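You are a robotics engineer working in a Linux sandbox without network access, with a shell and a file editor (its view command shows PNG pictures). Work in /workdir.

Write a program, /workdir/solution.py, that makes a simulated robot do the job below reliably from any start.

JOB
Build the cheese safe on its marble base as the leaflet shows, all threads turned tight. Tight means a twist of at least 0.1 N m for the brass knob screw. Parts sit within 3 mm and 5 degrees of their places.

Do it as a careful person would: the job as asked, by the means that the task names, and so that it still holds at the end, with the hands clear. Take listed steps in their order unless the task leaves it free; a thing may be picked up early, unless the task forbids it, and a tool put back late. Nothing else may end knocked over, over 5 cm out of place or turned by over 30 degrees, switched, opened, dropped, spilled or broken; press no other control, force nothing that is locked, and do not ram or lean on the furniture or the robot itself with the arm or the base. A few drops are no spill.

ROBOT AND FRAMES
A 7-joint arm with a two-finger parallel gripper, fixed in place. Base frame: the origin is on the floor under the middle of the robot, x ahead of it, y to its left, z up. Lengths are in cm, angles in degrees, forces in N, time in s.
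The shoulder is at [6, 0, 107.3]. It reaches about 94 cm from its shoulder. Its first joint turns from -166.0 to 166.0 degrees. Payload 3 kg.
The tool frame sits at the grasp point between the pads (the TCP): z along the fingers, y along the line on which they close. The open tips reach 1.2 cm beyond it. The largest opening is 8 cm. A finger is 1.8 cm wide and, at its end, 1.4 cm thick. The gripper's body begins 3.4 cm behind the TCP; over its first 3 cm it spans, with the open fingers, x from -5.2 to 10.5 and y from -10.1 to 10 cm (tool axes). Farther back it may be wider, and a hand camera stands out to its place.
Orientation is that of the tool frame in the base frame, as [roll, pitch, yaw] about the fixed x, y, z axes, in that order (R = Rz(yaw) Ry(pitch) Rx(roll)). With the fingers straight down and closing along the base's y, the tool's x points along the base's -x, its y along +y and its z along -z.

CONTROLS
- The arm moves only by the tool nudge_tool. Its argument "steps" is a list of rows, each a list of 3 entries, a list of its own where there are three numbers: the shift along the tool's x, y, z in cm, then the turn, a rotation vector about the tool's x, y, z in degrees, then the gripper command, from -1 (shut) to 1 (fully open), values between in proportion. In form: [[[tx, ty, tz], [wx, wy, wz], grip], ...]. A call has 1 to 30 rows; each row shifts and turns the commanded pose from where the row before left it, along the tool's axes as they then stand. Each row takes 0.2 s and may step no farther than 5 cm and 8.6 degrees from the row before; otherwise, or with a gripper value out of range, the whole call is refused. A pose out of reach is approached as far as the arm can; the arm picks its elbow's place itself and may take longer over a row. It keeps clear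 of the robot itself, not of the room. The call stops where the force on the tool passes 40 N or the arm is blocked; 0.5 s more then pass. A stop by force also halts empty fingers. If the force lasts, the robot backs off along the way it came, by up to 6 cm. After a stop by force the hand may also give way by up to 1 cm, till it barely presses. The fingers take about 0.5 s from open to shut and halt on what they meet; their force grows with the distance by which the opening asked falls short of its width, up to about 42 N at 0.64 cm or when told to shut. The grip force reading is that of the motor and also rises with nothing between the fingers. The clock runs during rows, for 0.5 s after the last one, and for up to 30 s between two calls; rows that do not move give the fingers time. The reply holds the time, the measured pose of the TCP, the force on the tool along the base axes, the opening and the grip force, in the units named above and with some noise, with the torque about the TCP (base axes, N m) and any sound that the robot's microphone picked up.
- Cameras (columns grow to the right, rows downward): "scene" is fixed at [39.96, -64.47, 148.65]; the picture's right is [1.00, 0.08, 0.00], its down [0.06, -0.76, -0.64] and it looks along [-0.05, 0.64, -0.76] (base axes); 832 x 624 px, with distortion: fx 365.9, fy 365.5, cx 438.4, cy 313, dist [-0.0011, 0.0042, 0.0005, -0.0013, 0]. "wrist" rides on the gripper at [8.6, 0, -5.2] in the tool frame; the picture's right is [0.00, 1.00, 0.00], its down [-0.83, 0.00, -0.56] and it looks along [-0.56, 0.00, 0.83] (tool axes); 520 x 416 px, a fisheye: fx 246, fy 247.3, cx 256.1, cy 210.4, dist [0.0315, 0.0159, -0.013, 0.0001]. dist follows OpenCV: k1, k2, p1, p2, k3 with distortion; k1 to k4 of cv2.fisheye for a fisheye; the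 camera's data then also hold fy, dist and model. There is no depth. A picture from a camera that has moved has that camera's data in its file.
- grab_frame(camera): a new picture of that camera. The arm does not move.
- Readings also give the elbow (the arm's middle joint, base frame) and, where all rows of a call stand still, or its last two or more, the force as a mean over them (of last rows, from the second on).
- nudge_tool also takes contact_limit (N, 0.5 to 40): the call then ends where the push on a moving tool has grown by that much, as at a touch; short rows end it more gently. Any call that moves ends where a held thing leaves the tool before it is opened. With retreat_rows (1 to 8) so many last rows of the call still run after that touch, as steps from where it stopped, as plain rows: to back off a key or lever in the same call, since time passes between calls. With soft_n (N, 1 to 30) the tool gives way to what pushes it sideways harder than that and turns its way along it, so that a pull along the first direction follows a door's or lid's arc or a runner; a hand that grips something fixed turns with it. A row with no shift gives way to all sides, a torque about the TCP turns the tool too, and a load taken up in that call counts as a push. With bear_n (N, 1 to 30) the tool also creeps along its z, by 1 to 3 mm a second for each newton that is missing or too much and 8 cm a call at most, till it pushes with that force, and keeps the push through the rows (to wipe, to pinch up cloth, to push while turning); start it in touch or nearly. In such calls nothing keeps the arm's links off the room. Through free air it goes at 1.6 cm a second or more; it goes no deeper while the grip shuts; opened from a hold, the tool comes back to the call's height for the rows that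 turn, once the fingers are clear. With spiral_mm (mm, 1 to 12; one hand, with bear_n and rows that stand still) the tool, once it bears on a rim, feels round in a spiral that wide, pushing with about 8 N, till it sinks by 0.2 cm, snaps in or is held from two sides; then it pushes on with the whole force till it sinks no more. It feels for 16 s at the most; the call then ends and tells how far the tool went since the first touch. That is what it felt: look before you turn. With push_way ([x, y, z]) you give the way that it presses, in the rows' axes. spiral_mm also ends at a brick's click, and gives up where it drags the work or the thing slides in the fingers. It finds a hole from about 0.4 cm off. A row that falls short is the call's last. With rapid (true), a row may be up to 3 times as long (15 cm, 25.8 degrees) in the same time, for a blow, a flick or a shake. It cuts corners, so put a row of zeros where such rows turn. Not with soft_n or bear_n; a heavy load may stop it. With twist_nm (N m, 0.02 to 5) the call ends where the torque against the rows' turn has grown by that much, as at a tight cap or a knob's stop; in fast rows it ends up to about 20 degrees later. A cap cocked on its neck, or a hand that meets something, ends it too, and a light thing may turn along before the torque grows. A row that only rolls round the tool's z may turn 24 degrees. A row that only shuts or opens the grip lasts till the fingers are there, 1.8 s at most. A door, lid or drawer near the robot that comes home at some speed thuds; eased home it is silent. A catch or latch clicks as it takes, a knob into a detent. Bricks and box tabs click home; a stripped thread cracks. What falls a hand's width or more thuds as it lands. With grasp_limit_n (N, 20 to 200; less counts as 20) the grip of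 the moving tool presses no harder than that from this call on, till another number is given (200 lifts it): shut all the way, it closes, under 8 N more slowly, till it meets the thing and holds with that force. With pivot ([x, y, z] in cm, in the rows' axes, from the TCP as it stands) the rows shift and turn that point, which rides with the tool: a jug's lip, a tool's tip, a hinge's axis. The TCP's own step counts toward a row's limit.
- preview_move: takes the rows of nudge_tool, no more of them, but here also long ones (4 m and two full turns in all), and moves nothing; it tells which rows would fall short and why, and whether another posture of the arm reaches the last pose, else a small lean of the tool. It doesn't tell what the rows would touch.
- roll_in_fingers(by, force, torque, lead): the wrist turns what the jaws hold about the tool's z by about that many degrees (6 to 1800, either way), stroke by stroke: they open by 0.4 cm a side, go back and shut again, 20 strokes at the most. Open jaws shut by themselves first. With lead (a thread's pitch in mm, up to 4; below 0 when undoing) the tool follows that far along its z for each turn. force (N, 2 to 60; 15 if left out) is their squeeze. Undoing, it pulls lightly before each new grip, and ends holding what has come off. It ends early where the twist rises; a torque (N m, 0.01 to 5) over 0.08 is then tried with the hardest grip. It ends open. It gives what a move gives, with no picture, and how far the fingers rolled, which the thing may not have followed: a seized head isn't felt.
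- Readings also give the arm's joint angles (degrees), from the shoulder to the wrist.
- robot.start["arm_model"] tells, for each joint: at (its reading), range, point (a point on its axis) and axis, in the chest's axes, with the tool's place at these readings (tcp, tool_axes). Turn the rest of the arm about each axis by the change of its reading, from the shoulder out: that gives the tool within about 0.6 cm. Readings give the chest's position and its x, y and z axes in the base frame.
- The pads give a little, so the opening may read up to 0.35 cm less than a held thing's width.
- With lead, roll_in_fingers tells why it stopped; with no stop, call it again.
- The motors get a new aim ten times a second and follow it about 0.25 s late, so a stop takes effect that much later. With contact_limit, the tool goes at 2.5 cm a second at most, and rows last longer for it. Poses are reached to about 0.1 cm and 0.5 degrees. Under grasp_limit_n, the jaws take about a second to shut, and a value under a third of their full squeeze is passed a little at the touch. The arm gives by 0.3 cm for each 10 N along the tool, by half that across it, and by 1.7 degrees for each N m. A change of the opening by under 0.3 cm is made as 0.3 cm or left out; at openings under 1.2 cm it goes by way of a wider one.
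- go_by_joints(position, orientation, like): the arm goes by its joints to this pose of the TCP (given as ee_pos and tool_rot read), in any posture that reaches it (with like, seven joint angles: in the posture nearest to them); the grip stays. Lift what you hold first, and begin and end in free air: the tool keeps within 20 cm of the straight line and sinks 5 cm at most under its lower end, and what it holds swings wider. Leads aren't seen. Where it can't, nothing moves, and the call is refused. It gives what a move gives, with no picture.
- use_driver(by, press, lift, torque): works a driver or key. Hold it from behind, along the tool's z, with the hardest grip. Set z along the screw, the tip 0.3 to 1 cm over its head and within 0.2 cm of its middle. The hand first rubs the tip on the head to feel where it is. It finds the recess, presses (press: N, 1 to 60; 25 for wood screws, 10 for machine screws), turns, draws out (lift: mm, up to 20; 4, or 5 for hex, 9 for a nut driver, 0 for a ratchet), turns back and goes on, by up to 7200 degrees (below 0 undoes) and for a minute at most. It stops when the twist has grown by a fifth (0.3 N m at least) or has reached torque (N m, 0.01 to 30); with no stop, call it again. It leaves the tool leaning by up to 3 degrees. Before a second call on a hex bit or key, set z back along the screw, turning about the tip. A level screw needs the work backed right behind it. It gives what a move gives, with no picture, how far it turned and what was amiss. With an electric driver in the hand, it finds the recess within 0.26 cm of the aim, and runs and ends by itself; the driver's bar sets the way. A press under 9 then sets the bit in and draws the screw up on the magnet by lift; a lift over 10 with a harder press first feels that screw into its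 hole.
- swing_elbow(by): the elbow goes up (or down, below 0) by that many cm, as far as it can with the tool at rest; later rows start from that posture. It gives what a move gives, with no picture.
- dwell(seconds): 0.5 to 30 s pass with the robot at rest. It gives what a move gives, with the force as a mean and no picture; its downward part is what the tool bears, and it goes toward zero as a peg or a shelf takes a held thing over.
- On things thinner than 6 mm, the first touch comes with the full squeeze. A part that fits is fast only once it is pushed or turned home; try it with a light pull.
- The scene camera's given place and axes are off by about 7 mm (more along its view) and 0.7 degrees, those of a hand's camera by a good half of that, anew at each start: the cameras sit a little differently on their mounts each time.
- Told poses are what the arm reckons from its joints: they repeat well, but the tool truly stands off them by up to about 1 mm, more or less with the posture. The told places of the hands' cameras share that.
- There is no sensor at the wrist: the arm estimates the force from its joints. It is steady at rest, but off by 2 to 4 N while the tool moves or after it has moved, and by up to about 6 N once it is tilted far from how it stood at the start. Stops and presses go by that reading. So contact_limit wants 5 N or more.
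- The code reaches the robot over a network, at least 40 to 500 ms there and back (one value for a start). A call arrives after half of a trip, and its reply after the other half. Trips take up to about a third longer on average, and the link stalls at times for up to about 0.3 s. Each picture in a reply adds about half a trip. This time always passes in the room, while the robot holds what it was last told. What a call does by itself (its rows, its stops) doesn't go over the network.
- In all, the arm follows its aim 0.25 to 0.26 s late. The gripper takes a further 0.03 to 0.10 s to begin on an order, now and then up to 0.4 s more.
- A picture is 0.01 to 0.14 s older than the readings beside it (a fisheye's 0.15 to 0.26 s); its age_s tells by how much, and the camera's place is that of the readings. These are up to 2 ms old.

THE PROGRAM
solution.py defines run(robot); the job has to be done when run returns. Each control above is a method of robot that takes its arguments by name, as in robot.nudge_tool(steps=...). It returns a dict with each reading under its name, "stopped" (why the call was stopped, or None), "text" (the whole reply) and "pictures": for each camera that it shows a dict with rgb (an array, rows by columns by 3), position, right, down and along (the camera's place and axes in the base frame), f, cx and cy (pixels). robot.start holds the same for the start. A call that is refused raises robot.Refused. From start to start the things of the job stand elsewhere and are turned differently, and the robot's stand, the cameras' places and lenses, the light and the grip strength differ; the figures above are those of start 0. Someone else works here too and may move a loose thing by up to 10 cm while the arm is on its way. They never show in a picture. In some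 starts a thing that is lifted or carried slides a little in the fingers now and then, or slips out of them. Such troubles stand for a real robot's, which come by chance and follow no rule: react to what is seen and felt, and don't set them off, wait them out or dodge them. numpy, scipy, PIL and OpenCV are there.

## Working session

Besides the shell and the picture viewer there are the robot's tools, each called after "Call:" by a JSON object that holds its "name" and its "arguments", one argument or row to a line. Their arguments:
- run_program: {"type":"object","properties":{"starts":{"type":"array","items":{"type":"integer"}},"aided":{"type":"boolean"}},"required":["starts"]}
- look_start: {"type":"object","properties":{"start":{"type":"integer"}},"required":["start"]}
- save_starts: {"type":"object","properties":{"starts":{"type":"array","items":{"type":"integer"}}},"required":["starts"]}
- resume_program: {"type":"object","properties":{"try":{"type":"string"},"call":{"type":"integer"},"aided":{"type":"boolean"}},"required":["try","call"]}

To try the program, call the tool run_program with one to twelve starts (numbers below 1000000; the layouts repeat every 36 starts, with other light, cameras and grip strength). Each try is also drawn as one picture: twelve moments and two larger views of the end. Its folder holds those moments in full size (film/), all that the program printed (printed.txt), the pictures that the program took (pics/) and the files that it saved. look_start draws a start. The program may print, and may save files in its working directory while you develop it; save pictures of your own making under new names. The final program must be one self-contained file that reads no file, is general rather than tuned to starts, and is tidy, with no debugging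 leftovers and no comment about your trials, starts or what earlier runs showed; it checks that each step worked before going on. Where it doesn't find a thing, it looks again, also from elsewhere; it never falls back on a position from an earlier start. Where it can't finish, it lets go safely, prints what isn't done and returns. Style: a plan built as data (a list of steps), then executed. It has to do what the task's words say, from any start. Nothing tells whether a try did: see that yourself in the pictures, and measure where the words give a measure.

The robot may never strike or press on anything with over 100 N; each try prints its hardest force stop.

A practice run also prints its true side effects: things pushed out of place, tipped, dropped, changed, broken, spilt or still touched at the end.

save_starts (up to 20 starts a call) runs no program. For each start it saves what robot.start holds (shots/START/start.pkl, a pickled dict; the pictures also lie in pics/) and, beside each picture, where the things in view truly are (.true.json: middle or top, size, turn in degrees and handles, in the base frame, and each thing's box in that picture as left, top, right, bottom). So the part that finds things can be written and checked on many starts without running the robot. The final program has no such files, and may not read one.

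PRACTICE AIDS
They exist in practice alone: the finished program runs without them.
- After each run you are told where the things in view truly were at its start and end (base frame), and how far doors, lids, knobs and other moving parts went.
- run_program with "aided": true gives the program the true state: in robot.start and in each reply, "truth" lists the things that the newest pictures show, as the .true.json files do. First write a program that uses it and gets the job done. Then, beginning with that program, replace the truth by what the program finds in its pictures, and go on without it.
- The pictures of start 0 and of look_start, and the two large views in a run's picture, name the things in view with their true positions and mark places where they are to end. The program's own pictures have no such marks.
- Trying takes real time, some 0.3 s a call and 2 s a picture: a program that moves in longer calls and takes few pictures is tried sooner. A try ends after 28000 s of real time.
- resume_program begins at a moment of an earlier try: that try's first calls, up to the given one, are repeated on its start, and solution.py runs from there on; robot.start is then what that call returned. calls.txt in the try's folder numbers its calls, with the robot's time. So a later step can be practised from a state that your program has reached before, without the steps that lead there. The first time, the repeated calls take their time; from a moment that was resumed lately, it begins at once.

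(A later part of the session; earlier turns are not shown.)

```bash
cd /workdir; cat src/d_vision.py src/e_search.py
```

```text
# ------------------------------------------------------------------------------------ vision

def hand_shape(opening):
    """The fingers and the palm in the tool's frame, as far as they block the wrist camera."""
    hand, inner = Shape().block((-30, -30, -30), (2.6, 30, -3.7)), opening / 2
    for side in (1, -1):
        for half, near, far, low, high in ((1.0, 0.0, 1.5, -1.2, 1.25), (1.15, 0.5, 2.4, -2.2, -0.3),
                                           (1.3, 0.2, 3.0, -4.0, -1.6)):
            ys = sorted((side * (inner + near), side * (inner + far)))
            hand.block((-half, ys[0], low), (half, ys[1], high))
    return hand


def told_camera(picture):
    axes = np.array([picture[name] for name in ("right", "down", "along")], float).T
    return Pose(picture["position"], Rotation.from_matrix(axes).as_matrix())


def edge_strength(step, contrast):
    """How strong a step in colour is, where it is of the expected kind."""
    grey = step.mean(-1, keepdims=True)
    plain = np.sqrt(3 * grey[..., 0] ** 2 + 4 * ((step - grey) ** 2).sum(-1))
    return np.where(contrast.any(-1), np.maximum((step * contrast).sum(-1), 0), plain)


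class View:
    """A wrist picture with the tool's pose and the camera's mount on the tool."""

    def __init__(self, picture, tool, opening, mount):
        self.image = cv2.GaussianBlur(picture["rgb"].astype(np.float32), (0, 0), 0.7)
        self.focal = np.array([picture["f"], picture["fy"]])
        self.centre = np.array([picture["cx"], picture["cy"]])
        self.distortion = np.r_[1, picture["dist"]][::-1]
        self.tool, self.hand = tool, hand_shape(opening)
        self.blockers = []              # (shape, pose) of known things that may be in the way
        self.camera = tool @ mount

    def imagined(self, tool, blockers):
        """The same camera on the tool at another pose, to foresee what it would show."""
        view = copy(self)
        view.tool, view.camera, view.blockers = tool, tool @ self.tool.inverse() @ self.camera, blockers
        return view

    def project(self, points, camera=None):
        q = (camera or self.camera).inverse()(points)
        radius = np.hypot(q[..., 0], q[..., 1]) + 1e-12
        angle = np.arctan2(radius, q[..., 2])
        scale = angle * np.polyval(self.distortion, np.minimum(angle, 1.6) ** 2) / radius
        return q[..., :2] * scale[..., None] * self.focal + self.centre

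    def shows(self, points, border=5):
        """Which points lie in the picture and are not behind the hand or a blocker."""
        uv = self.project(points)
        height, width = self.image.shape[:2]
        inside = (uv > border).all(-1) & (uv < (width - 1 - border, height - 1 - border)).all(-1)
        inside &= np.linalg.norm(uv - (width / 2, height / 2), axis=-1) < width / 2 - 3 - border
        for shape, pose in [(self.hand, self.tool)] + self.blockers:
            back = pose.inverse()
            inside[inside] = ~shape.hides(back(self.camera.p), back(points[inside]), 0.11)
        return inside

    def sample(self, uv, image=None):
        uv = np.asarray(uv, np.float32)
        return cv2.remap(self.image if image is None else image, uv[..., 0], uv[..., 1],
                         cv2.INTER_CUBIC, borderMode=cv2.BORDER_REPLICATE)

    def sight(self, shape, pose):
        """The edges of a shape that this view should show: points, normals in the picture, contrasts."""
        eye = pose.inverse()(self.camera.p)
        rows = shape.edges(eye)
        rows = rows[~shape.hides(eye, rows[:, :3], -0.03)]
        points = pose(rows[:, :3])
        keep = self.shows(points)
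        rows, points = rows[keep], points[keep]
        uv = self.project(points)
        along = self.project(points + 0.02 * rows[:, 3:6] @ pose.R.T) - uv
        inward = self.project(points + 0.02 * rows[:, 6:9] @ pose.R.T) - uv
        normals = unit(along)[:, ::-1] * (1, -1)
        normals *= np.where((normals * inward).sum(1) < 0, -1, 1)[:, None]
        return rows[:, :3], uv, normals, rows[:, 9:]

    def profiles(self, uv, normals, contrasts, reach):
        """How strongly an edge shows at each half pixel along each normal, from -reach to reach."""
        offsets = np.arange(-reach - 0.5, reach + 0.75, 0.5)
        line = uv[:, None] + offsets[None, :, None] * normals[:, None]
        side = normals[:, None, ::-1] * (1, -1)
        colours = sum(self.sample(line + s * side) for s in (-1.2, 0, 1.2)) / 3
        return offsets[1:-1], edge_strength(colours[:, 2:] - colours[:, :-2], contrasts[:, None])

    def match(self, uv, normals, contrasts, reach):
        """The best edge along each normal: its offset in pixels and its strength."""
        offsets, strength = self.profiles(uv, normals, contrasts, reach + 0.5)
        left, middle, right = strength[:, :-2], strength[:, 1:-1], strength[:, 2:]
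        peaks = np.where((middle >= left) & (middle > right), middle, 0)
        best = (np.sqrt(peaks) * np.exp(-0.5 * (offsets[1:-1] / reach) ** 2)).argmax(1)
        i = np.arange(len(uv))
        a, b, c = left[i, best], middle[i, best], right[i, best]
        fine = np.clip(0.5 * (a - c) / np.minimum(a - 2 * b + c, -1e-6), -0.5, 0.5)
        return offsets[1:-1][best] + 0.5 * fine, peaks[i, best]


class Fit:
    """The outcome of an edge fit."""

    def __init__(self, x, errors, strengths):
        self.x, self.count = x, len(errors)
        self.agreeing = (np.abs(errors) < 0.8) & (strengths > 2.5)
        self.quality = float(self.agreeing.mean()) if self.count else 0.0
        self.pose = None


def fit_edges(sightings, spread, reaches, start=None):
    """Fits parameters x, whose prior is zero with the given spread, to the edges in the pictures.

    Each sighting is (view, shape, place); place(x) gives the shape's pose and the camera's.
    """
    spread = np.array(spread, float)
    free = np.flatnonzero(spread > 0)
    x = np.zeros(len(spread)) if start is None else np.array(start, float)
    errors = strengths = np.zeros(0)
    for reach in reaches:
        found = []
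        for view, shape, place in sightings:
            pose, view.camera = place(x)
            points, uv, normals, contrasts = view.sight(shape, pose)
            if len(points):
                offsets, strength = view.match(uv, normals, contrasts, reach)
                found.append((view, place, points, normals, (uv * normals).sum(1) + offsets, strength))
        if not found:
            return Fit(x, np.zeros(0), np.zeros(0))

        def residuals(x):
            parts = []
            for view, place, points, normals, aims, _ in found:
                pose, camera = place(x)
                parts.append((view.project(pose(points), camera) * normals).sum(1) - aims)
            return np.concatenate(parts)

        strengths = np.concatenate([entry[-1] for entry in found])
        errors = residuals(x)
        slopes = np.array([residuals(x + 1e-3 * np.eye(len(x))[i]) - errors for i in free]).T / 1e-3
        trust = strengths ** 2 / (strengths ** 2 + 36)
        prior, step = spread[free] ** -2, np.zeros(len(free))
        for scale in np.geomspace(reach, max(0.35, reach / 5), 6):
            weights = trust / (1 + ((errors + slopes @ step) / scale) ** 2) ** 2
            step = -np.linalg.solve(slopes.T @ (slopes * weights[:, None]) + np.diag(prior),
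                                    slopes.T @ (weights * errors) + prior * x[free])
        x[free] += step
        errors = errors + slopes @ step
    return Fit(x, errors, strengths)


def grid(**axes):
    """All combinations of shifts (x, y, z) and turns (rx, ry, rz), each given as (extent, step)."""
    ticks = [np.arange(-extent, extent + step / 2, step) for extent, step in
             (axes.get(name, (0, 1)) for name in ("x", "y", "z", "rx", "ry", "rz"))]
    return np.stack(np.meshgrid(*ticks), -1).reshape(-1, 6)


def sweep(views, shape, pose, frame, moves):
    """The poses that the moves of a frame give a shape, those whose edges show best first."""
    turns, within, scores = turn(moves[:, 3:]), frame.inverse() @ pose, np.zeros(len(moves))
    for view in views:
        points, _, normals, contrasts = view.sight(shape, pose)
        pick = np.random.default_rng(0).permutation(len(points))[:200 // len(views)]
        for batch in np.array_split(np.arange(len(moves)), len(moves) // 1000 + 1) if len(pick) else ():
            moved = within(points[pick]) @ turns[batch].transpose(0, 2, 1) + moves[batch, None, :3]
            uv = view.project(frame(moved))
            step = view.sample(uv + 1.5 * normals[pick]) - view.sample(uv - 1.5 * normals[pick])
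            strength = edge_strength(step, contrasts[pick])
            scores[batch] += (strength ** 2 / (strength ** 2 + 15 ** 2)).sum(1)
    while scores.max() > 0:
        best = moves[scores.argmax()]
        yield frame.varied(best) @ within
        scores[(np.abs(moves - best) <= 0.21 * np.ptp(moves, axis=0)).all(1)] = 0


def fit_pose(views, shape, pose, spread, frame=None, moves=None, enough=0.88, reaches=(4, 3, 2, 1.5, 1.5)):
    """Refines a shape's pose. The spread says how far it may shift and turn in the given frame.

    Where that doesn't fit well enough, it starts again from the most promising of the moves.
    """
    frame = frame or pose
    within = frame.inverse() @ pose

    def refine(start):
        origin = start @ within.inverse()
        fit = fit_edges([(view, shape, lambda x, view=view: (origin.varied(x) @ within, view.camera))
                         for view in views], spread, reaches)
        fit.pose = origin.varied(fit.x) @ within
        return fit

    near = refine(pose)
    if moves is None or near.quality >= enough:
        return near
    others = [refine(start) for start in islice(sweep(views, shape, pose, frame, moves), 3)]
    return max([near] + others, key=lambda fit: fit.quality + 0.05 * (fit is near))
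# ------------------------------------------------------------------------------------ search

CELL = 0.25


def tints(rgb):
    """Brightness, greenness and blueness on a log scale, where light adds a constant to each."""
    red, green, blue = np.moveaxis(np.log(np.maximum(rgb, 0) + 6), -1, 0)
    return np.stack([(red + green + blue) / 3, green - red, blue - green], -1)


def materials(view, table_tint):
    """How much each pixel looks like each material, from 0 to 255, judged against the table's wood."""
    light, green, blue = np.moveaxis(tints(view.image) - table_tint, -1, 0)

    def ramp(value, low, high):
        return np.clip((value - low) / (high - low), 0, 1)

    lit = ramp(light, -1.3, -0.8)
    shares = {"white": lit * ramp(blue + green, 0.08, 0.2) * ramp(blue, 0.02, 0.1) * ramp(blue, 0.6, 0.45),
              "green": lit * ramp(green - 0.5 * blue, 0.14, 0.28),
              "orange": lit * ramp(blue + green, -0.3, -0.55),
              "blue": ramp(blue, 0.4, 0.6) * ramp(green, 0.1, 0.25),
              "dark": ramp(light, -0.45, -1.1),
              "beech": ramp(light, -0.3, 0) * ramp(green, -0.015, -0.05) * ramp(blue, -0.35, -0.2),
              "table": lit * ramp(abs(blue), 0.16, 0.08) * ramp(abs(green), 0.12, 0.06)}
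    return {name: (255 * share).astype(np.uint8) for name, share in shares.items()}


def patch(outer, inner=0.0, at=((0, 0),)):
    """Points between two outlines about each centre; an outline is a radius or a rectangle's sides."""
    ticks = np.arange(-100, 101) * CELL
    points = np.stack(np.meshgrid(ticks, ticks), -1).reshape(-1, 2)

    def within(size):
        if np.isscalar(size):
            return np.linalg.norm(points, axis=1) < size
        return (np.abs(points) < np.array(size) / 2).all(1)

    return np.vstack([points[within(outer) & ~within(inner)] + centre for centre in at])


def leaflet_looks():
    looks = [("table", 0, patch((40, 2), at=[(0, -2)]), 0.4), ("white", 0, patch((40, 2), at=[(0, -2)]), -0.6)]
    for z in (2.2, 4.5, 10.7):
        y = z / np.tan(np.radians(LEAFLET_SLOPE))
        looks += [("white", z, patch((41, 1.2), at=[(0, y)]), 0.2),
                  ("white", z, patch((2, 1.2), at=[(-19.5, y), (19.5, y)]), 0.15),
                  ("white", z, patch((2, 1.2), at=[(-23, y), (23, y)]), -0.15)]
    return looks


# For each thing: the turn after which it looks the same, the least score that counts as a find, and
# what it shows from above, as (material, height, points, weight).
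LOOKS = {
    "base": (90, 0.2, [("white", SLAB, patch((17.8, 17.8), 6.5), 0.9),
                        ("white", SLAB, patch((23, 23), (20, 20)), -0.9),
                        ("dark", SLAB, patch((1.6, 1.6), at=CORNERS), 0.3)]),
    "roof": (90, 0.5, [("green", ROOF_PLATE, patch((17.5, 17.5)), 1.0),
                       ("green", ROOF_PLATE, patch((22, 22), (19, 19)), -0.8)]),
    "rack": (180, 0.2, [("orange", RACK_HIGH, patch((14.6, 15.6)), 0.7),
                        ("orange", RACK_HIGH, patch((19, 20), (16.5, 17.5)), -0.5),
                        ("green", SEAT + PANEL_HIGH, patch((12.5, 0.6), at=SLOTS), 0.6)]),
    "block": (360, 0.4, [("orange", BLOCK_HIGH, patch((5.6, 10.6)), 0.8),
                         ("orange", BLOCK_HIGH, patch((9, 14), (7, 12)), -0.5),
                         ("blue", 20.0, patch(1.3, at=[(0, 3.2)]), 0.7)]),
    "stand": (90, 0.2, [("orange", SLAB, patch((10.6, 10.6)), 0.8),
                        ("orange", SLAB, patch((15, 15), (12.5, 12.5)), -0.8),
                        ("beech", SEAT + POST_HIGH, patch((1.8, 1.8), at=PITS), 0.3)]),
    "shelf": (36, 0.25, [("beech", 0.6, patch(5.2, 2), 0.5), ("beech", 0.6, patch(7, 5.8), -0.5),
                        ("dark", 0.6, patch(0.3, at=[3.6 * toward(a)[:2] for a in range(0, 360, 36)]), 0.5),
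                        ("dark", 0.6, patch(5.2, 2), -0.8), ("dark", SHELF_HIGH, patch(0.6), 0.4)]),
    "leaflet": (360, 0.45, leaflet_looks()),
    "knob": (0, 0.4, [("white", KNOB_HIGH, patch(1.5, 0.5), 1.0), ("white", KNOB_HIGH, patch(3.8, 2.6), -1.2)]),
    "sleeve": (0, 0.3, [("dark", SLEEVE_HIGH, patch(0.6), 1.0), ("dark", SLEEVE_HIGH, patch(1.2, 0.9), -0.9),
                        ("beech", SLEEVE_HIGH, patch(1.2, 0.9), 0.3)]),
}


class Chart:
    """Several views laid over each other on level planes, to find things by what they show there."""

    def __init__(self, views, table_tint, table_z, low, high):
        self.views, self.table_z, self.low = views, table_z, np.round(low)
        ticks = [np.arange(a, b) + 1.5 * CELL for a, b in zip(self.low, high)]
        self.nodes = np.stack(np.meshgrid(*ticks), -1)
        self.size = tuple(round(len(t) / CELL) for t in ticks)
        self.places = self.low + CELL * np.stack(np.meshgrid(*map(np.arange, self.size)), -1)
        self.images = [materials(view, table_tint) for view in views]
        self.layers = {}

    def layer(self, material, height):
        """A material on a level plane, as a mean over the views that favours those from above."""
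        if (material, height) not in self.layers:
            points = np.dstack([self.nodes, np.full(self.nodes.shape[:2], self.table_z + height)])
            total, weights = 0, 2e-3
            for view, image in zip(self.views, self.images):
                steep = np.maximum(unit(view.camera.p - points)[..., 2], 0) ** 4
                shown = steep > 0.002
                shown[shown] = view.shows(points[shown])
                weight = cv2.resize(cv2.erode((steep * shown).astype(np.float32), None), self.size)
                uv = cv2.resize(view.project(points).astype(np.float32), self.size)
                total = total + weight * cv2.remap(image[material], uv, None, cv2.INTER_LINEAR)
                weights = weights + weight
            self.layers[material, height] = total / weights / 255
        return self.layers[material, height]

    def scores(self, looks, yaw):
        """How well a thing with that heading would explain the pictures, for each place."""
        kernels = {}
        for material, height, points, weight in looks:
            cells = np.round(points @ turn(yaw * Z)[:2, :2].T / CELL).astype(int)
            kernels.setdefault((material, height), []).append(np.c_[cells, np.full(len(cells), weight / len(cells))])
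        total = 0
        for key, entries in kernels.items():
            entries = np.vstack(entries)
            cells = entries[:, :2].astype(int)
            half = np.abs(cells).max(0)
            kernel = np.zeros(2 * half[::-1] + 1, np.float32)
            np.add.at(kernel, tuple((cells + half).T[::-1]), entries[:, 2])
            total = total + cv2.filter2D(self.layer(*key), -1, kernel, borderType=cv2.BORDER_CONSTANT)
        return total

    def candidates(self, looks, yaws, allowed, count):
        """The best-scoring upright poses where the mask allows, as (score, pose)."""
        best, best_yaw = np.full(self.size[::-1], -9.0), np.zeros(self.size[::-1])
        for yaw in yaws:
            score = self.scores(looks, yaw)
            best_yaw[score > best] = yaw
            best = np.maximum(best, score)
        best[~allowed] = -9
        found = []
        for _ in range(count):
            at = np.unravel_index(best.argmax(), best.shape)
            found.append((best[at], Pose.upright([*self.places[at], self.table_z], best_yaw[at])))
            best[np.linalg.norm(self.places - self.places[at], axis=-1) < 3] = -9
        return found

    def within(self, points, margin=0.0):
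        """The mask of the points' convex outline."""
        mask = np.zeros(self.size[::-1], np.uint8)
        outline = cv2.convexHull(((points[:, :2] - self.low) / CELL).astype(np.int32))
        cv2.fillConvexPoly(mask, outline, 1)
        cv2.polylines(mask, [outline], True, 1, max(1, round(2 * margin / CELL)))
        return mask > 0

    def table_top(self):
        """The corners of the largest stretch of table."""
        wood = cv2.morphologyEx((self.layer("table", 0) > 0.5).astype(np.uint8), cv2.MORPH_OPEN, np.ones((7, 7)))
        wood = cv2.morphologyEx(wood, cv2.MORPH_CLOSE, np.ones((21, 21)))
        outline = max(cv2.findContours(wood, cv2.RETR_EXTERNAL, cv2.CHAIN_APPROX_SIMPLE)[0], key=cv2.contourArea)
        return self.low + CELL * cv2.convexHull(outline)[:, 0]


def spots_in_reach(nearest, z):
    return np.array([around(r, a, z) for r in range(nearest, 92, 2) for a in np.arange(-30, 100, 1.5)])


def table_height_of(views):
    """The level at which the views agree best in their colours."""
    images = [tints(cv2.GaussianBlur(view.image, (0, 0), 2)) * np.float32([0.3, 1, 1]) for view in views]
    level = spots_in_reach(46, 0)

    def discord(z):
        points = level + z * Z
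        seen = np.array([view.shows(points) & (unit(view.camera.p - points)[:, 2] > 0.55) for view in views])
        samples = np.array([view.sample(view.project(points)[None], image)[0]
                            for view, image in zip(views, images)])
        count = np.maximum(seen.sum(0), 1)
        mean = (seen[..., None] * samples).sum(0) / count[:, None]
        return (seen * np.linalg.norm(samples - mean, axis=-1)).sum() / (count - 1).sum()

    return min(np.arange(58.0, 90.0), key=discord)


def table_tint_of(views, z):
    """The commonest tint on the table's plane within the arm's reach."""
    points = spots_in_reach(56, z)
    samples = np.vstack([tints(view.sample(view.project(points)[None])[0])[
        view.shows(points) & (unit(view.camera.p - points)[:, 2] > 0.7)] for view in views])
    tint = np.median(samples[samples[:, 2] < np.percentile(samples[:, 2], 70)], 0)
    for _ in range(4):
        tint = np.median(samples[(np.abs(samples - tint) < (0.4, 0.06, 0.08)).all(1)], 0)
    return tint
```

```bash
cd /workdir; cat src/f_arm.py src/g_bench.py
```

```text
# --------------------------------------------------------------------------------------- arm

SHOULDER = np.array([6.0, 0.0, 107.3])
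UPPER_ARM, FOREARM, HAND_LONG, WRIST_OFFSET = 32.65, 39.25, 20.7, 8.8
DOWN = np.diag([-1.0, 1.0, -1.0])
OPEN, TIP, FINGER_HALF = 8.0, 1.2, 0.9
HAND_BOXES = np.array([[(-2.7, -10.4, -10), (2.7, 10.4, -3.4)],      # palm
                       [(-5.3, -2.6, -9), (11.0, 2.6, -3.5)],        # camera and its counterpart
                       [(-3.7, -10.2, -16), (3.7, 0, -10)]])         # the lug on the flange


class Trouble(Exception):
    """A step did not go as planned."""


def azimuth(p):
    return heading(p - SHOULDER)


def around(distance, angle, z):
    """The point at that distance and azimuth from the shoulder, and at that height."""
    return SHOULDER * (1, 1, 0) + distance * toward(angle) + z * Z


def pointing(yaw, tilt=0.0):
    """Fingers down with the camera behind the given heading, then tipped toward that heading."""
    return turn(yaw * Z) @ DOWN @ turn(-tilt * Y)


def hand_yaw(R):
    return heading(-(swing(R[:, 2], -Z) @ R)[:, 0])


def wrist_of(tool):
    """Where the wrist joint sits for a pose of the tool."""
    along = tool.R[:, 2]
    back = tool.p - HAND_LONG * along
    out = back - SHOULDER
    return back - WRIST_OFFSET * unit(out - along * (out @ along))


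def spare_reach(tool):
    return UPPER_ARM + FOREARM - norm(wrist_of(tool) - SHOULDER)


def wrist_roll(tool):
    """The hand's heading relative to the arm, unwrapped about the middle of the last joint's range."""
    return wrap(hand_yaw(tool.R) - azimuth(tool.p) - 45) + 45


def spare_roll(tool):
    return 164 - abs(wrist_roll(tool) - 45)


def within_reach(tool, spare=1.2):
    """The pose, drawn toward the robot as far as the arm's length asks."""
    for _ in range(3):
        tool = tool.shifted(-max(0.0, spare - spare_reach(tool)) * toward(azimuth(tool.p)))
    return tool


def lowest(tool, boxes=HAND_BOXES):
    """The height of the lowest corner of boxes that ride on the tool."""
    return tool.p[2] + (boxes * tool.R[2]).min(1).sum(1).min()


def clearance(tool, opening, cloud):
    """How far the hand and the forearm stay from the points."""
    cloud = cloud[np.abs(cloud[:, :2] - tool.p[:2]).max(1) < 35]
    if not len(cloud):
        return 20.0
    local, inner = tool.inverse()(cloud), opening / 2
    fingers = [[(-half, a, low), (half, b, high)]
               for half, thick, low, high in ((FINGER_HALF, 1.4, -TIP, TIP), (1.1, 2.7, -3.4, -TIP))
               for a, b in ((inner, inner + thick), (-inner - thick, -inner))]
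    beyond = [np.maximum(low - local, local - high) for low, high in np.concatenate([HAND_BOXES, fingers])]
    beyond.append(np.c_[np.hypot(local[:, 0], local[:, 1]) - 5.3, np.abs(local[:, 2] + 18.5) - 8.7])
    gaps = [(np.linalg.norm(np.maximum(b, 0), axis=1) + np.minimum(b.max(1), 0)).min() for b in beyond]

    wrist = wrist_of(tool)
    span = min(norm(wrist - SHOULDER), UPPER_ARM + FOREARM)
    out = unit(wrist - SHOULDER)
    ahead = (span ** 2 + UPPER_ARM ** 2 - FOREARM ** 2) / (2 * span)
    elbow = SHOULDER + ahead * out + np.sqrt(max(UPPER_ARM ** 2 - ahead ** 2, 0)) * unit(Z - out[2] * out)
    fork = wrist + 7.5 * unit(np.cross(wrist - elbow, tool.R[:, 2]))
    for a, b in ((wrist, elbow), (fork, elbow), (wrist, fork)):
        share = np.clip((cloud - a) @ (b - a) / norm(b - a) ** 2, 0, 1)
        gaps.append(np.linalg.norm(cloud - a - share[:, None] * (b - a), axis=1).min() - 5.8)
    return min(gaps)


def eased(length, pace, first, last):
    """Shares of a way, in steps that grow from first to pace and shrink again to last."""
    rising, falling = [], []
    while sum(rising) + sum(falling) < length or not falling:
        up, down = min(pace, first * 1.8 ** len(rising)), min(pace, last * 1.8 ** len(falling))
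        if down <= up or not falling:
            falling.append(down)
        else:
            rising.append(up)
    steps = np.array(rising + falling[::-1])
    return np.cumsum(steps) / steps.sum()


def straight(start, end, pace=3.0, first=0.7, last=0.3, spin=None):
    """Poses along a straight way; spin is the change of heading where it isn't the short way round."""
    yaws = hand_yaw(start.R), hand_yaw(end.R)
    tips = [turn_of(pointing(yaw).T @ pose.R) for yaw, pose in zip(yaws, (start, end))]
    if spin is None:
        spin = wrap(yaws[1] - yaws[0])
    length = max(norm(end.p - start.p), (abs(spin) + norm(tips[1] - tips[0])) * pace / 7.5)
    return [Pose(start.p + share * (end.p - start.p),
                 pointing(yaws[0] + share * spin) @ turn(tips[0] + share * (tips[1] - tips[0])))
            for share in eased(length, pace, min(first, pace), min(last, pace))]


class Arm:
    """The robot's controls in terms of poses."""

    def __init__(self, robot):
        self.robot, self.opening, self.last_view = robot, OPEN, None
        self.note(robot.start)
        self.told_mount = self.mount = self.pose.inverse() @ told_camera(robot.start["pictures"]["wrist"])

    def note(self, reply, aim=None, pressing=False):
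        """Takes over a reply. The aim is the commanded pose, which the arm follows in small jumps."""
        self.pose = Pose(reply["ee_pos"],
                         Rotation.from_euler("xyz", reply["tool_rot"], degrees=True).as_matrix())
        self.width, self.stopped = reply["width"], reply["stopped"]
        self.last_joint = reply["joint angles"][6]
        if aim is None or self.stopped:
            self.aim = self.pose
        elif pressing:
            self.aim = aim
        else:
            self.aim = Pose(self.pose.p + np.clip(aim.p - self.pose.p, -0.08, 0.08),
                            turn(np.clip(turn_of(aim.R @ self.pose.R.T), -0.33, 0.33)) @ self.pose.R)
        dbg_reply(reply)

    def follow(self, path, pressing=False, **options):
        """Goes through the poses and then rests; tells whether it got to the end."""
        poses = [self.aim] + list(path)
        poses += [poses[-1]] * 3
        for i in range(0, len(poses) - 1, 30):
            batch = poses[i:i + 31]
            steps = [a.inverse() @ b for a, b in zip(batch, batch[1:])]
            rows = [[s.p.tolist(), turn_of(s.R).tolist(), 2 * self.opening / OPEN - 1] for s in steps]
            self.note(self.robot.nudge_tool(steps=rows, **options), batch[-1], pressing)
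            if "left the tool" in (self.stopped or ""):
                raise Trouble("it slipped out of the fingers")
            if self.stopped:
                return False
        return True

    def go(self, path, **options):
        """A move that expects to meet nothing."""
        if not self.follow(path, **options):
            raise Trouble(f"the arm was stopped ({self.stopped})")

    def move(self, goal, pace=2.0):
        self.go(straight(self.aim, goal, pace))

    def creep(self, goal, limit=9.0):
        """A slow move among things that expects to meet nothing."""
        spare = min(1.2, spare_reach(self.aim), spare_reach(goal))
        self.go([within_reach(pose, spare) for pose in straight(self.aim, goal, 1.5)], contact_limit=limit)

    def feel(self, goal, limit=6.0, pace=0.2):
        """A slow straight move that ends at a touch; tells whether it got to the goal."""
        return self.follow(straight(self.aim, goal, pace), pressing=True, contact_limit=limit)

    def route(self, goal):
        """The way up to the goal's height and the way across to it."""
        start = self.aim
        spare = min(1.2, spare_reach(start))
        top = start.raised(max(0.0, goal.p[2] - start.p[2]))
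        rise = [within_reach(pose, spare) for pose in straight(start, top, last=1.5)]
        rolled = wrap(wrist_roll(start) + self.last_joint) - self.last_joint
        spin = wrist_roll(goal) + azimuth(goal.p) - rolled - azimuth(start.p)
        spare = min(spare, spare_reach(goal))
        return rise, [within_reach(pose, spare) for pose in straight(rise[-1], goal, 3.5, spin=spin)]

    def grip(self, opening):
        self.opening = float(np.clip(opening, 0, OPEN))
        self.follow([], pressing=True)

    def picture(self):
        picture = self.robot.grab_frame(camera="wrist")["pictures"]["wrist"]
        self.pose = Pose(self.pose.p, told_camera(picture).R @ self.told_mount.R.T)
        self.last_view = View(picture, self.pose, self.width, self.mount)
        return self.last_view

# ------------------------------------------------------------------------------------- bench

TALLEST = 21.2          # nothing on the table but the leaflet stands higher than the driver
SURVEY = ([(48, a, 108, -8) for a in (55, 75, 95)] + [(68, a, 106, -15) for a in range(85, -16, -20)]
          + [(48, a, 108, -8) for a in (-25, -5, 15, 35)])      # distance, azimuth, height, tilt
CONTENTS = {"stand": [("post", (x, y, SEAT)) for x, y in PITS],
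            "rack": [("panel", (x, y, SEAT)) for x, y in SLOTS],
            "block": [("screw", (0, -3, 3.2)), ("driver", (0, 3, 0.5))]}
SLID_ON_TABLE = grid(x=(1.5, 0.15), y=(1.5, 0.15), rz=(4.5, 1.5))


class Thing:
    """Something on the table. One that is carried by another, or by the arm, is placed in that frame."""

    def __init__(self, kind, place=None, carrier=None):
        self.kind, self.shape, self.place, self.carrier = kind, SHAPES[kind], place, carrier
        self.lost = False

    @property
    def pose(self):
        return self.carrier.pose @ self.place if self.carrier else self.place

    @pose.setter
    def pose(self, pose):
        self.place = self.carrier.pose.inverse() @ pose if self.carrier else pose

    @property
    def ground(self):
        """What stands on the table for it: its holder, or itself."""
        return self.carrier if isinstance(self.carrier, Thing) else self

    def hand_to(self, carrier):
        pose, self.carrier = self.pose, carrier
        self.pose = pose


class Bench:
    """What is known of the table, and the ways to move over it and to look at it."""

    def __init__(self, arm):
        self.arm, self.things = arm, []
        self.table_z = self.table_tint = self.table_top = None

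    def all(self, kind):
        return [thing for thing in self.things if thing.kind == kind]

    def one(self, kind):
        return self.all(kind)[0]

    def load(self, carrier):
        return [thing for thing in self.things if thing.carrier is carrier]

    def obstacles(self, *exempt):
        clouds = [thing.pose(thing.shape.cloud) for thing in self.things
                  if thing not in exempt and thing.carrier is not self.arm and not thing.lost]
        return np.vstack(clouds + [np.zeros((0, 3))])

    # Moving

    def safe_height(self, R):
        """The height at which the hand and what it holds pass over everything but the leaflet."""
        tool = Pose(R=R)
        low = min([lowest(tool), -1.5] + [(tool @ thing.place)(thing.shape.cloud)[:, 2].min()
                                          for thing in self.load(self.arm)])
        in_hand = any(thing.kind == "driver" for thing in self.load(self.arm))
        return self.table_z + (ROD_TOP + 1.5 if in_hand else TALLEST) + 2 - low

    def fly(self, goal):
        """Goes over everything to above the goal, as near as the arm reaches at that height."""
        arm = self.arm
        least = max(goal.p[2], self.safe_height(goal.R), self.safe_height(arm.aim.R))
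        leaflet = np.vstack([thing.pose(thing.shape.cloud) for thing in self.all("leaflet")] + [-99 * Z])
        tree = cKDTree(leaflet)
        for height in least + np.arange(0, 12, 2.0):
            over = within_reach(goal.raised(height - goal.p[2]))
            rise, across = arm.route(over)
            if all(clearance(tool, arm.opening, leaflet) > 1.5 and
                   all(tree.query((tool @ held.place)(held.shape.cloud))[0].min() > 2.5
                       for held in self.load(arm)) for tool in across):
                break
        arm.go(rise + across)
        if arm.aim.gap(over)[0] > 0.3 or arm.aim.gap(over)[1] > 1:
            arm.move(over)

    def rise(self):
        """Draws the hand straight up, with care, to where it can fly."""
        arm = self.arm
        lack = self.safe_height(arm.aim.R) - arm.aim.p[2]
        if lack > 0:
            arm.creep(within_reach(arm.aim.raised(min(lack, 3)), 0.3), 20)
            arm.creep(within_reach(arm.aim.raised(max(lack - 3, 0))), 20)

    def look_from(self, tool):
        self.fly(tool)
        return self.arm.picture()

    # Measuring

    def outline_of(self, thing):
        """The shape of a thing with all that sits in it."""
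        shape = Shape().include(thing.shape, Pose())
        for part in self.load(thing):
            shape.include(part.shape, part.place)
        return shape

    def blockers(self, thing, tool, near):
        """What may hide a thing near a point from the camera."""
        return [(other.shape, tool @ other.place if other.carrier is self.arm else other.pose)
                for other in self.things if thing not in (other, other.carrier) and not other.lost
                and (other.carrier is self.arm or norm(other.pose.p - near) < 35)]

    def fit(self, thing, views, spread, pose=None, **options):
        """Fits a thing, with all that sits in it, to the pictures."""
        shape, pose = self.outline_of(thing), pose or thing.pose
        for view in views:
            view.blockers = self.blockers(thing, view.tool, pose.p)
        fit = fit_pose(views, shape, pose, spread, **options)
        dbg_fit(thing, views, shape, pose, fit)
        return fit

    def confirm(self, thing, view, doubt=0.3):
        """Whether a thing that stands on the table is about where it was; its place is refined if so."""
        spin = 0 if thing.kind in ROUND else 3 * doubt
        fit = self.fit(thing, [view], (doubt, doubt, 0.04, 0, 0, spin), moves=SLID_ON_TABLE, enough=0.74)
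        if fit.quality < 0.58 or fit.count < 20:
            return False
        thing.pose = Pose.upright([*fit.pose.p[:2], self.table_z], fit.pose.yaw)
        return True

    # Finding

    def survey(self, turned=0.0):
        """Pictures of the whole table, from high up."""
        arm, views = self.arm, []
        for distance, angle, height, tilt in SURVEY:
            angle += turned
            tool = Pose(around(distance, angle, height), pointing(angle, tilt))
            if self.table_z is None:
                arm.go(sum(arm.route(tool), []))
            else:
                self.fly(tool)
            views.append(arm.picture())
        return views

    def chart(self, views, centre=None, half=None):
        span = np.array([(-20, -65), (105, 105)]) if self.table_top is None else self.table_top
        low, high = (span.min(0), span.max(0)) if centre is None else (centre[:2] - half, centre[:2] + half)
        for view in views:
            view.camera = view.tool @ self.arm.mount
            view.blockers = [(held.shape, view.tool @ held.place) for held in self.load(self.arm)]
        return Chart(views, self.table_tint, self.table_z, low, high)

    def find(self, thing, chart, yaws=None, rough=False):
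        """Looks for a thing in the chart and checks the likeliest places by their edges."""
        period, least, looks = LOOKS[thing.kind]
        if any(part.kind == "roof" for part in self.load(thing)):
            looks = [(material, ROOF_SEAT + height, *rest) for material, height, *rest in LOOKS["roof"][2]]
        distances = np.linalg.norm(chart.places - SHOULDER[:2], axis=-1)
        allowed = chart.within(self.table_top, 1.0) & (distances > 28) & (distances < 108)
        if thing.lost:
            for other in self.things:
                if not other.lost and other.carrier is None:
                    allowed &= ~chart.within(other.pose(other.shape.cloud))
        spread = (0.5, 0.5, 1.5 * rough, 3 * (thing.kind == "leaflet"), 0, 3 * (thing.kind not in ROUND))
        reaches = (10, 8, 6, 4, 3, 2) if rough or thing.kind == "leaflet" else (4, 3, 2, 1.5)
        found = []
        for score, pose in chart.candidates(looks, yaws or range(0, period or 1, 6), allowed, 3):
            if score > least and not (found and found[0][0] > score + 1):
                views = sorted(chart.views, key=lambda v: norm(v.camera.p - pose.p) - 99 * v.shows(pose.p[None])[0])
                fit = self.fit(thing, views[:1 if rough else 4], spread, pose, reaches=reaches,
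                               moves=SLID_ON_TABLE, enough=0.74)
                if fit.quality > 0.55:
                    found.append((score + fit.quality, fit.pose))
        if found:
            thing.pose, thing.lost = max(found, key=lambda entry: entry[0])[1], False
        dbg("find", thing.kind, [(round(float(f[0]), 2), f[1].p) for f in found])
        return bool(found)

    def discover(self, kind, chart, **options):
        """Adds a thing, with what it holds, if the chart shows it."""
        thing = Thing(kind, Pose())
        group = [thing] + [Thing(part, Pose(at), thing) for part, at in CONTENTS.get(kind, [])]
        thing.lost = True
        self.things += group
        if not self.find(thing, chart, range(-150, 30, 4) if kind == "leaflet" else None, **options):
            del self.things[-len(group):]
        return not thing.lost

    def find_again(self, thing):
        """Looks for a thing that is no longer where it was: nearby first, then everywhere."""
        dbg("find again", thing.kind)
        was, facing = thing.pose, azimuth(thing.pose.p)
        yaws = None if thing.kind in ROUND else list(was.yaw + np.arange(-45, 46, 5))
        views = [self.look_from(Pose(was.p + 32 * Z + 9 * toward(facing + side), pointing(facing + yaw, -8)))
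                 for side, yaw in ((120, 0), (0, -20), (-120, 0))]
        if not (self.find(thing, self.chart(views, was.p, 28), yaws) or
                self.find(thing, self.chart(self.survey()), yaws)):
            raise Trouble(f"the {thing.kind} was not found again")

    def calibrate(self):
        """Finds the camera's true mount from views of the base, and the table's height by touch."""
        arm, base = self.arm, self.one("base")
        facing, start, views = azimuth(base.pose.p), base.pose, []
        for yaw, tilt, ahead in ((0, 20, -12), (-80, 0, 0), (0, -25, 6), (90, 0, 0), (170, 0, 0)):
            views.append(self.look_from(Pose(start.p + ahead * toward(facing + yaw), pointing(facing + yaw, tilt))))

        def placed(x, view):
            return start.varied([*x[6:9], 0, 0, x[9]]), view.tool @ arm.told_mount.varied(x)

        def solve(x, doubt):
            sightings = [(view, base.shape, lambda x, view=view: placed(x, view)) for view in views]
            fit = fit_edges(sightings, [0.5] * 3 + [0.7] * 3 + [1, 1, doubt, 2], (4, 3, 2, 1.5, 1.5), x)
            dbg("calibration", fit.x, fit.quality, start.p)
            return fit, placed(fit.x, views[0])[0]

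        marks = np.array([(x, y, SLAB) for x, y in CORNERS] + [ROD_TOP * Z])
        wide = grid(x=(2.4, 0.3), y=(2.4, 0.3), z=(2, 0.5), rz=(2, 2))
        seen = [view.project(self.fit(base, [view], (1, 1, 1, 1, 1, 2), moves=wide).pose(marks)) for view in views]

        def misses(x):
            return np.concatenate([x] + [(view.project(placed(x, view)[0](marks), placed(x, view)[1]) - uv).ravel()
                                         for view, uv in zip(views, seen)])

        fit, pose = solve(least_squares(misses, np.zeros(10), loss="soft_l1").x, 1.5)
        if fit.quality < 0.85:
            return False
        arm.grip(0)
        on_rod = Pose(pose.p + (ROD_TOP + TIP) * Z, pointing(facing + 170))
        arm.creep(on_rod.raised(1.5))
        missed = arm.feel(on_rod.raised(-1.0), pace=0.1)
        touched = arm.pose.p[2] - ROD_TOP - TIP
        arm.move(arm.aim.raised(3))
        arm.grip(OPEN)
        if missed:
            return False
        start = pose.raised(touched - pose.p[2])
        fit, base.pose = solve(np.r_[fit.x[:6], np.zeros(4)], 0.03)
        self.table_z, arm.mount = base.pose.p[2], arm.told_mount.varied(fit.x)
        return True
```

```bash
cd /workdir; cat src/h_hands.py
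```

```text
# ---------------------------------------------------------------------------------- handling

class Handling(NamedTuple):
    """How a kind of part is held."""
    height: float       # of the grasp point over the part's foot
    ledge: float        # of the surface under the fingertips over the part's foot
    width: float        # that the fingers read when they hold it
    opening: float      # of the fingers as they come in
    yaws: range         # the hand's possible headings in the part's frame
    tilts: tuple        # the hand's possible tilts
    play: tuple         # how much the part may shift and turn in the fingers, in the tool's axes


class Seat(NamedTuple):
    """Where a part can be put. The heights are those of its foot over the table."""
    carrier: Thing      # None for the table
    place: Pose
    mouth: float        # where it enters
    release: float      # where it is let go

    def pose(self, height):
        place = self.carrier.pose @ self.place if self.carrier else self.place
        return place.raised(height - (self.place.p[2] if self.carrier else 0))


ANY_YAW, ANY_TILT = range(0, 360, 10), (0, 10, 15, -10, -15, -20, -24, -28, -32, -36, -40, -45)
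ROUND_PLAY = (0.3, 0.1, 0.05, 0.5, 1, 0)
HANDLING = {
    "sleeve": Handling(4.1, 0.0, 2.3, 4.0, ANY_YAW, ANY_TILT, ROUND_PLAY),
    "shelf": Handling(2.1, 0.6, 2.7, 4.4, ANY_YAW, ANY_TILT, ROUND_PLAY),
    "post": Handling(10.5, 0.0, 2.17, 3.6, range(0, 360, 90), (0,), (0.2, 0.1, 0.04, 0.7, 1, 1)),
    "panel": Handling(9.8, 0.0, 0.55, 2.2, range(0, 360, 180), (0,), (0.2, 0.03, 0.04, 0.3, 0.7, 0.3)),
    "roof": Handling(2.55, ROOF_PLATE, 4.27, 6.4, ANY_YAW, ANY_TILT, (0.2, 0.1, 0.04, 0.3, 0.7, 1)),
    "knob": Handling(1.6, 0.0, 3.3, 5.0, ANY_YAW, ANY_TILT, ROUND_PLAY),
    "screw": Handling(2.75, 1.3, 0.9, 2.4, range(0, 360, 5), (10, -10), (0.3, 0.15, 0.03, 2, 2, 0)),
    "driver": Handling(17.7, 0.0, 3.15, 5.0, range(90, 360, 180), (0,), (0.1, 0.05, 0.04, 0.7, 1, 0)),
}
HOLDER_HIGH = {"stand": SLAB, "rack": RACK_HIGH, "block": BLOCK_HIGH}
SLID_IN_FINGERS = grid(x=(1.0, 0.1), z=(1.0, 0.1), ry=(10, 1))
SPUN_IN_FINGERS = grid(x=(0.45, 0.15), z=(1.2, 0.12), ry=(7.5, 1.5), rz=(10, 1))
LEANT_IN_HOLE = grid(rx=(5, 0.4), ry=(5, 0.4))
# Sideways offsets, in the part's frame, that are tried in turn when a part does not go in.
OFFSETS = [(0.1 * x, 0.1 * y) for x, y in ((0, 0), (0, 0), (0, 1), (0, -1), (1, 0), (-1, 0), (1, 1), (-1, -1),
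                                           (1, -1), (-1, 1), (0, 2), (0, -2), (2, 0), (-2, 0))]


class Hands:
    """Taking parts and putting them in."""

    def __init__(self, bench):
        self.arm, self.bench = bench.arm, bench
        self.origin = self.bound_for = None       # the seats that the part in hand comes from and goes to

    @property
    def held(self):
        return next(iter(self.bench.load(self.arm)), None)

    def foot_height(self, part):
        return part.pose.p[2] - self.bench.table_z

    def see(self, thing, station):
        """Looks at a thing from over a station, and finds it again if it was moved."""
        for _ in range(3):
            view = self.bench.look_from(station())
            if self.bench.confirm(thing.ground, view):
                return view
            self.bench.find_again(thing.ground)
        raise Trouble(f"the {thing.ground.kind} could not be measured")

    # Choosing a grasp

    def ease(self, tools, opening, cloud):
        """How comfortably the arm takes the poses: 1 with room to spare, below 0 where it can't."""
        ease = min(1.0, *(spare_roll(tool) / 12 for tool in tools), *(spare_reach(tool) / 1.3 for tool in tools),
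                   lowest(tools[0]) - self.bench.table_z - 0.3)
        if ease < -1:
            return ease
        return min(ease, *(clearance(tool, opening, cloud) / 1.5 for tool in tools),
                   clearance(within_reach(tools[-1].raised(7)), opening, cloud) / 1.5)

    def approach(self, part, tool):
        """From where the hand comes in to a grasp."""
        if part.kind == "screw" and part.carrier:
            return tool.shifted(3 * part.carrier.pose.R @ -Y + 2 * Z)
        return tool.varied([0, 0, -4.5, 0, 0, 0])

    def best_seat(self, part, grasp, seats):
        """Of seats that are all alike, the easiest to reach with a grasp, and its ease."""
        carrier = seats[0].carrier
        cloud = self.bench.obstacles(part, carrier, *(self.bench.load(carrier) if carrier else []))

        def ease(seat):
            tools = [seat.pose(height) @ grasp for height in (seat.release, seat.mouth + 0.5)]
            return self.ease(tools, HANDLING[part.kind].opening, cloud) - 0.0002 * abs(wrist_roll(tools[0]))

        return max(((ease(seat), seat) for seat in seats), key=lambda entry: entry[0])

    def choose_grasp(self, part, seats):
        """The best grasp, in the part's frame, for taking it and for putting it into one of the seats."""
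        rule, options = HANDLING[part.kind], []
        cloud = self.bench.obstacles(part, *[part.carrier] * (part.kind == "screw"))
        for tilt in rule.tilts:
            tips = TIP * np.cos(np.radians(tilt)) + FINGER_HALF * np.sin(np.radians(abs(tilt)))
            for yaw in rule.yaws:
                grasp = Pose(max(rule.height, rule.ledge + tips + 0.12) * Z, pointing(yaw, tilt))
                tool = part.pose @ grasp
                ease = self.ease([tool, self.approach(part, tool)], rule.opening, cloud)
                options.append((0.006 * abs(tilt) + 0.0002 * abs(wrist_roll(tool)), ease, grasp))
            if tilt == 0 and max(option[1] for option in options) == 1 and self.best_seat(part, grasp, seats)[0] > 0.9:
                break
        options = sorted(options, key=lambda option: option[0] - option[1])[:12]
        options = [(cost, min(ease, self.best_seat(part, grasp, seats)[0]), grasp) for cost, ease, grasp in options]
        _, ease, grasp = min(options, key=lambda option: option[0] - option[1])
        dbg("grasp", part.kind, "yaw", hand_yaw(grasp.R), "tilt", angle_between(grasp.R[:, 2], -Z), (ease,))
        if ease < -0.4:
            raise Trouble(f"the hand cannot get at the {part.kind} or at its place")
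        return grasp

    # Taking a part

    def come_near(self, part, seats):
        """Brings the open hand close to a part, measuring it on the way, and returns the grasp's pose."""
        arm, rule = self.arm, HANDLING[part.kind]
        arm.grip(rule.opening if part.kind == "screw" else min(OPEN, rule.opening + 2))
        for _ in range(4):
            planned, grasp = part.pose, self.choose_grasp(part, seats)

            def tool():
                return part.pose @ grasp

            self.see(part, lambda: self.approach(part, tool()))
            if planned.gap(part.pose)[0] < 1.0:
                arm.creep(self.approach(part, tool()))
                if self.bench.confirm(part.ground, arm.picture(), 0.2):
                    return tool()
        raise Trouble(f"the {part.kind} could not be measured")

    def pick(self, part, seats):
        """Takes a part in such a way that it can go into one of the seats."""
        arm, rule = self.arm, HANDLING[part.kind]
        tool = self.come_near(part, seats)
        before = self.approach(part, tool)
        arm.grip(rule.opening)
        if part.kind == "screw":
            arm.creep(tool.raised(0.5))
            if arm.feel(tool.raised(-0.5), pace=0.1):
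                raise Trouble("the fingers did not meet what the screw stands in")
            arm.move(arm.aim.raised(0.1))
        else:
            arm.move(before)
            arm.creep(tool)
        arm.grip(0)
        dbg("width", part.kind, arm.width)
        if abs(arm.width - rule.width) > 0.25:
            arm.grip(rule.opening)
            arm.creep(before)
            raise Trouble(f"the fingers missed the {part.kind}")
        holder = part.carrier
        self.origin = Seat(holder, part.place, HOLDER_HIGH.get(holder and holder.kind, 0.7), self.foot_height(part))
        self.bound_for = None
        part.hand_to(arm)
        self.centre_in_fingers(part)
        if holder:
            arm.creep(within_reach(arm.aim.raised(self.origin.mouth - self.origin.release + 0.9), 0.3), 15)
        if part.kind == "screw" or not holder:
            arm.creep(arm.aim.shifted(before.p - tool.p), 15)

    def centre_in_fingers(self, part):
        """The shutting fingers centre a part between them and square it up."""
        up, R = HANDLING[part.kind].height * Z, part.place.R
        if part.kind == "panel" and R[0, 0] < 0:
            R = R @ turn(180 * Z)
        if part.kind in ("post", "panel", "driver"):
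            across = R[:, np.abs(R[1, :2]).argmax()]
            R = swing(across * np.sign(across[1]), Y) @ R
        part.place = Pose(part.place(up) * (1, 0, 1) - R @ up, R)

    def measure_hold(self, part, view):
        """Measures how a part sits in the fingers."""
        rule, shape = HANDLING[part.kind], HELD_SHAPES[part.kind]
        if abs(self.arm.width - rule.width) > 0.3:
            raise Trouble(f"the {part.kind} is no longer in the fingers")
        view.blockers = []
        pinch = Pose(part.pose(min(rule.height, part.shape.cloud[:, 2].max() - 0.2) * Z), view.tool.R)
        fit = fit_pose([view], shape, part.pose, rule.play, pinch, SLID_IN_FINGERS)
        if part.kind == "roof" and fit.quality < 0.8:
            level = Pose.upright(pinch.p, hand_yaw(view.tool.R))
            fit = fit_pose([view], shape, part.pose, (0.1, 0.1, 0.1, 0.3, 0.7, 1), level, SPUN_IN_FINGERS)
        dbg_fit(part, [view], shape, part.pose, fit, "held")
        if fit.quality > 0.45:
            part.pose = fit.pose

    # Putting it in

    def lookout(self, part, carrier, tool):
        """A pose near the tool's from which the carrier shows past the part in the fingers."""
        view, shape, ahead = self.arm.last_view, self.bench.outline_of(carrier), toward(hand_yaw(tool.R))

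        def merit(pose):
            count = len(view.imagined(pose, [(part.shape, pose @ part.place)]).sight(shape, carrier.pose)[0])
            return min(count, 90) - norm(pose.p - tool.p)

        return max((within_reach(tool.shifted(by * ahead)) for by in range(3, 22, 2)), key=merit)

    def insert(self, part, seats):
        """Brings a held part over a seat, lowers it until it is in, and lets go."""
        arm, bench = self.arm, self.bench
        seat = self.bound_for = self.best_seat(part, part.place.inverse(), seats)[1]
        carrier, in_sight = seat.carrier, seat.carrier and part.kind != "roof"

        def tool(height, offset=(0, 0)):
            return seat.pose(height) @ Pose([*offset, 0]) @ part.place.inverse()

        if in_sight:
            self.measure_hold(part, self.see(carrier, lambda: tool(seat.mouth)))
        elif carrier:
            self.see(carrier, lambda: self.lookout(part, carrier, tool(TALLEST + 2)))
        bench.fly(tool(seat.mouth))
        arm.creep(tool(seat.mouth + 0.5))
        for offset in OFFSETS:
            view = arm.picture()
            self.measure_hold(part, view)
            if in_sight and not bench.confirm(carrier, view, 0.15):
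                raise Trouble(f"the {carrier.kind} is not under the {part.kind}")
            arm.move(tool(seat.mouth + 0.3, offset))
            if not arm.feel(tool(seat.mouth - 0.6, offset), 7, 0.15):
                dbg("stuck", part.kind, offset, seat.pose(seat.mouth).inverse()(part.pose.p))
            if self.foot_height(part) < seat.mouth - 0.42:
                arm.feel(tool(seat.release - 0.35, offset), 9, 0.4)
                dbg("down", part.kind, offset, self.foot_height(part) - seat.release)
                if self.foot_height(part) < seat.release + 0.25:
                    return self.let_go(part, seat)
            arm.creep(arm.aim.raised(seat.mouth + 0.5 - self.foot_height(part)), 20)
        raise Trouble(f"the {part.kind} does not go in")

    def let_go(self, part, seat):
        arm = self.arm
        arm.grip(HANDLING[part.kind].opening)
        part.place, part.carrier = seat.place, seat.carrier
        arm.creep(within_reach(arm.aim.raised(6), 0.5))
        if not self.sits(part, arm.picture()):
            part.hand_to(None)
            part.lost = True
            raise Trouble(f"the {part.kind} does not sit where it was put")

    def sits(self, part, view):
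        """Whether a picture shows a part at its place."""
        if part.kind == "driver":
            return self.bench.fit(part, [view], (0.1, 0.1, 0.1, 0.7, 0.7, 0), frame=part.pose.raised(2),
                                  moves=LEANT_IN_HOLE).quality > 0.45
        fit = self.bench.fit(part, [view], (0.08, 0.08, 0.15, 0, 0, 0))
        return fit.quality > 0.5 and abs(fit.x[2]) < 0.3 or part.kind == "screw"

    def transfer(self, part, seats):
        if part.lost:
            self.retrieve(part)
        if part.carrier is not seats[0].carrier:
            if part is not self.held:
                self.pick(part, seats)
            self.insert(part, seats)

    def touch(self, point, R):
        """The height over the table at which the shut fingertips meet something at a point."""
        arm, tool = self.arm, Pose(point + TIP * Z, R)
        arm.grip(0)
        arm.creep(tool.raised(1.5))
        arm.feel(tool.raised(-0.4), 7, 0.15)
        height = arm.pose.p[2] - TIP - self.bench.table_z
        arm.move(arm.aim.raised(2))
        return height

    # After a mishap

    def recover(self):
        """Gets the hand clear and empty: a part that it still holds goes back to where it came from."""
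        part = self.held
        if part and abs(self.arm.width - HANDLING[part.kind].width) > 0.3:
            part.hand_to(None)
            part.lost = True
        self.bench.rise()
        if self.held:
            self.insert(part, [self.origin])

    def retrieve(self, part):
        """Finds a part that got away: in its seat, back in its holder or on the table."""
        bench, fell = self.bench, part.pose
        self.arm.grip(OPEN)
        for seat in (self.bound_for, self.origin):
            if seat and seat.carrier and norm((seat.pose(0).p - fell.p)[:2]) < 3:
                view = self.see(seat.carrier, lambda: Pose(seat.pose(0).p, pointing(azimuth(fell.p))))
                part.place, part.carrier = seat.place, seat.carrier
                if self.sits(part, view):
                    part.lost = False
                    return
        part.carrier, part.place = None, Pose.upright([*fell.p[:2], bench.table_z], fell.yaw)
        if part.kind not in LOOKS:
            dbg("GONE", part.kind, fell.p, [bench.look_from(Pose(fell.p, pointing(azimuth(fell.p) + a))).index for a in (0, 90)])
            raise Trouble(f"the {part.kind} was not found again")
        bench.find_again(part)

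    # Bringing things within reach

    def draw_near(self, holder, grasps, width, by, most):
        """Slides a holder toward the robot, holding it by one of the grasps, given in its frame."""
        arm, bench = self.arm, self.bench
        cloud = bench.obstacles(holder, *bench.load(holder))
        half, inward = holder.shape.cloud[:, :2].max(0), azimuth(holder.pose.p) + 180

        def room(shift):
            beyond = [np.abs(holder.pose.shifted(share * shift).inverse()(cloud)[:, :2]) - half
                      for share in (0.3, 0.65, 1)]
            corners = holder.pose.shifted(shift)([(x, y, 0) for x, y in rectangle(*2 * half)])
            on_table = min(cv2.pointPolygonTest(np.float32(bench.table_top), tuple(c[:2]), True) for c in corners)
            return min(1.5, on_table + 1, *(b.max(1).min() for b in beyond))

        def merit(grasp):
            tool = holder.pose @ grasp
            return self.ease([tool, tool.shifted(shift)], width + 2, cloud) - 0.002 * abs(wrist_roll(tool))

        shifts = [min(most, by / np.cos(np.radians(off))) * toward(inward + off) for off in range(-60, 61, 5)]
        shift = max(shifts, key=lambda s: room(s) - 0.1 * norm(s) + 2 * s @ toward(inward))
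        dbg("draw", holder.kind, shift, room(shift))
        if room(shift) < 0:
            raise Trouble(f"there is no room to draw the {holder.kind} nearer")
        grasp = max(grasps, key=merit)
        arm.grip(width + 2)
        self.see(holder, lambda: holder.pose @ grasp)
        arm.creep(within_reach((holder.pose @ grasp).raised(4), 0.3))
        arm.creep(holder.pose @ grasp)
        arm.grip(0)
        start = arm.pose.p
        if abs(arm.width - width) < 0.3:
            arm.feel(arm.aim.shifted(shift), 30, 0.25)
        arm.grip(width + 2)
        holder.pose = holder.pose.shifted((arm.pose.p - start) * (1, 1, 0))
        arm.creep(within_reach(arm.aim.raised(5)))
        self.see(holder, lambda: holder.pose @ grasp)
```

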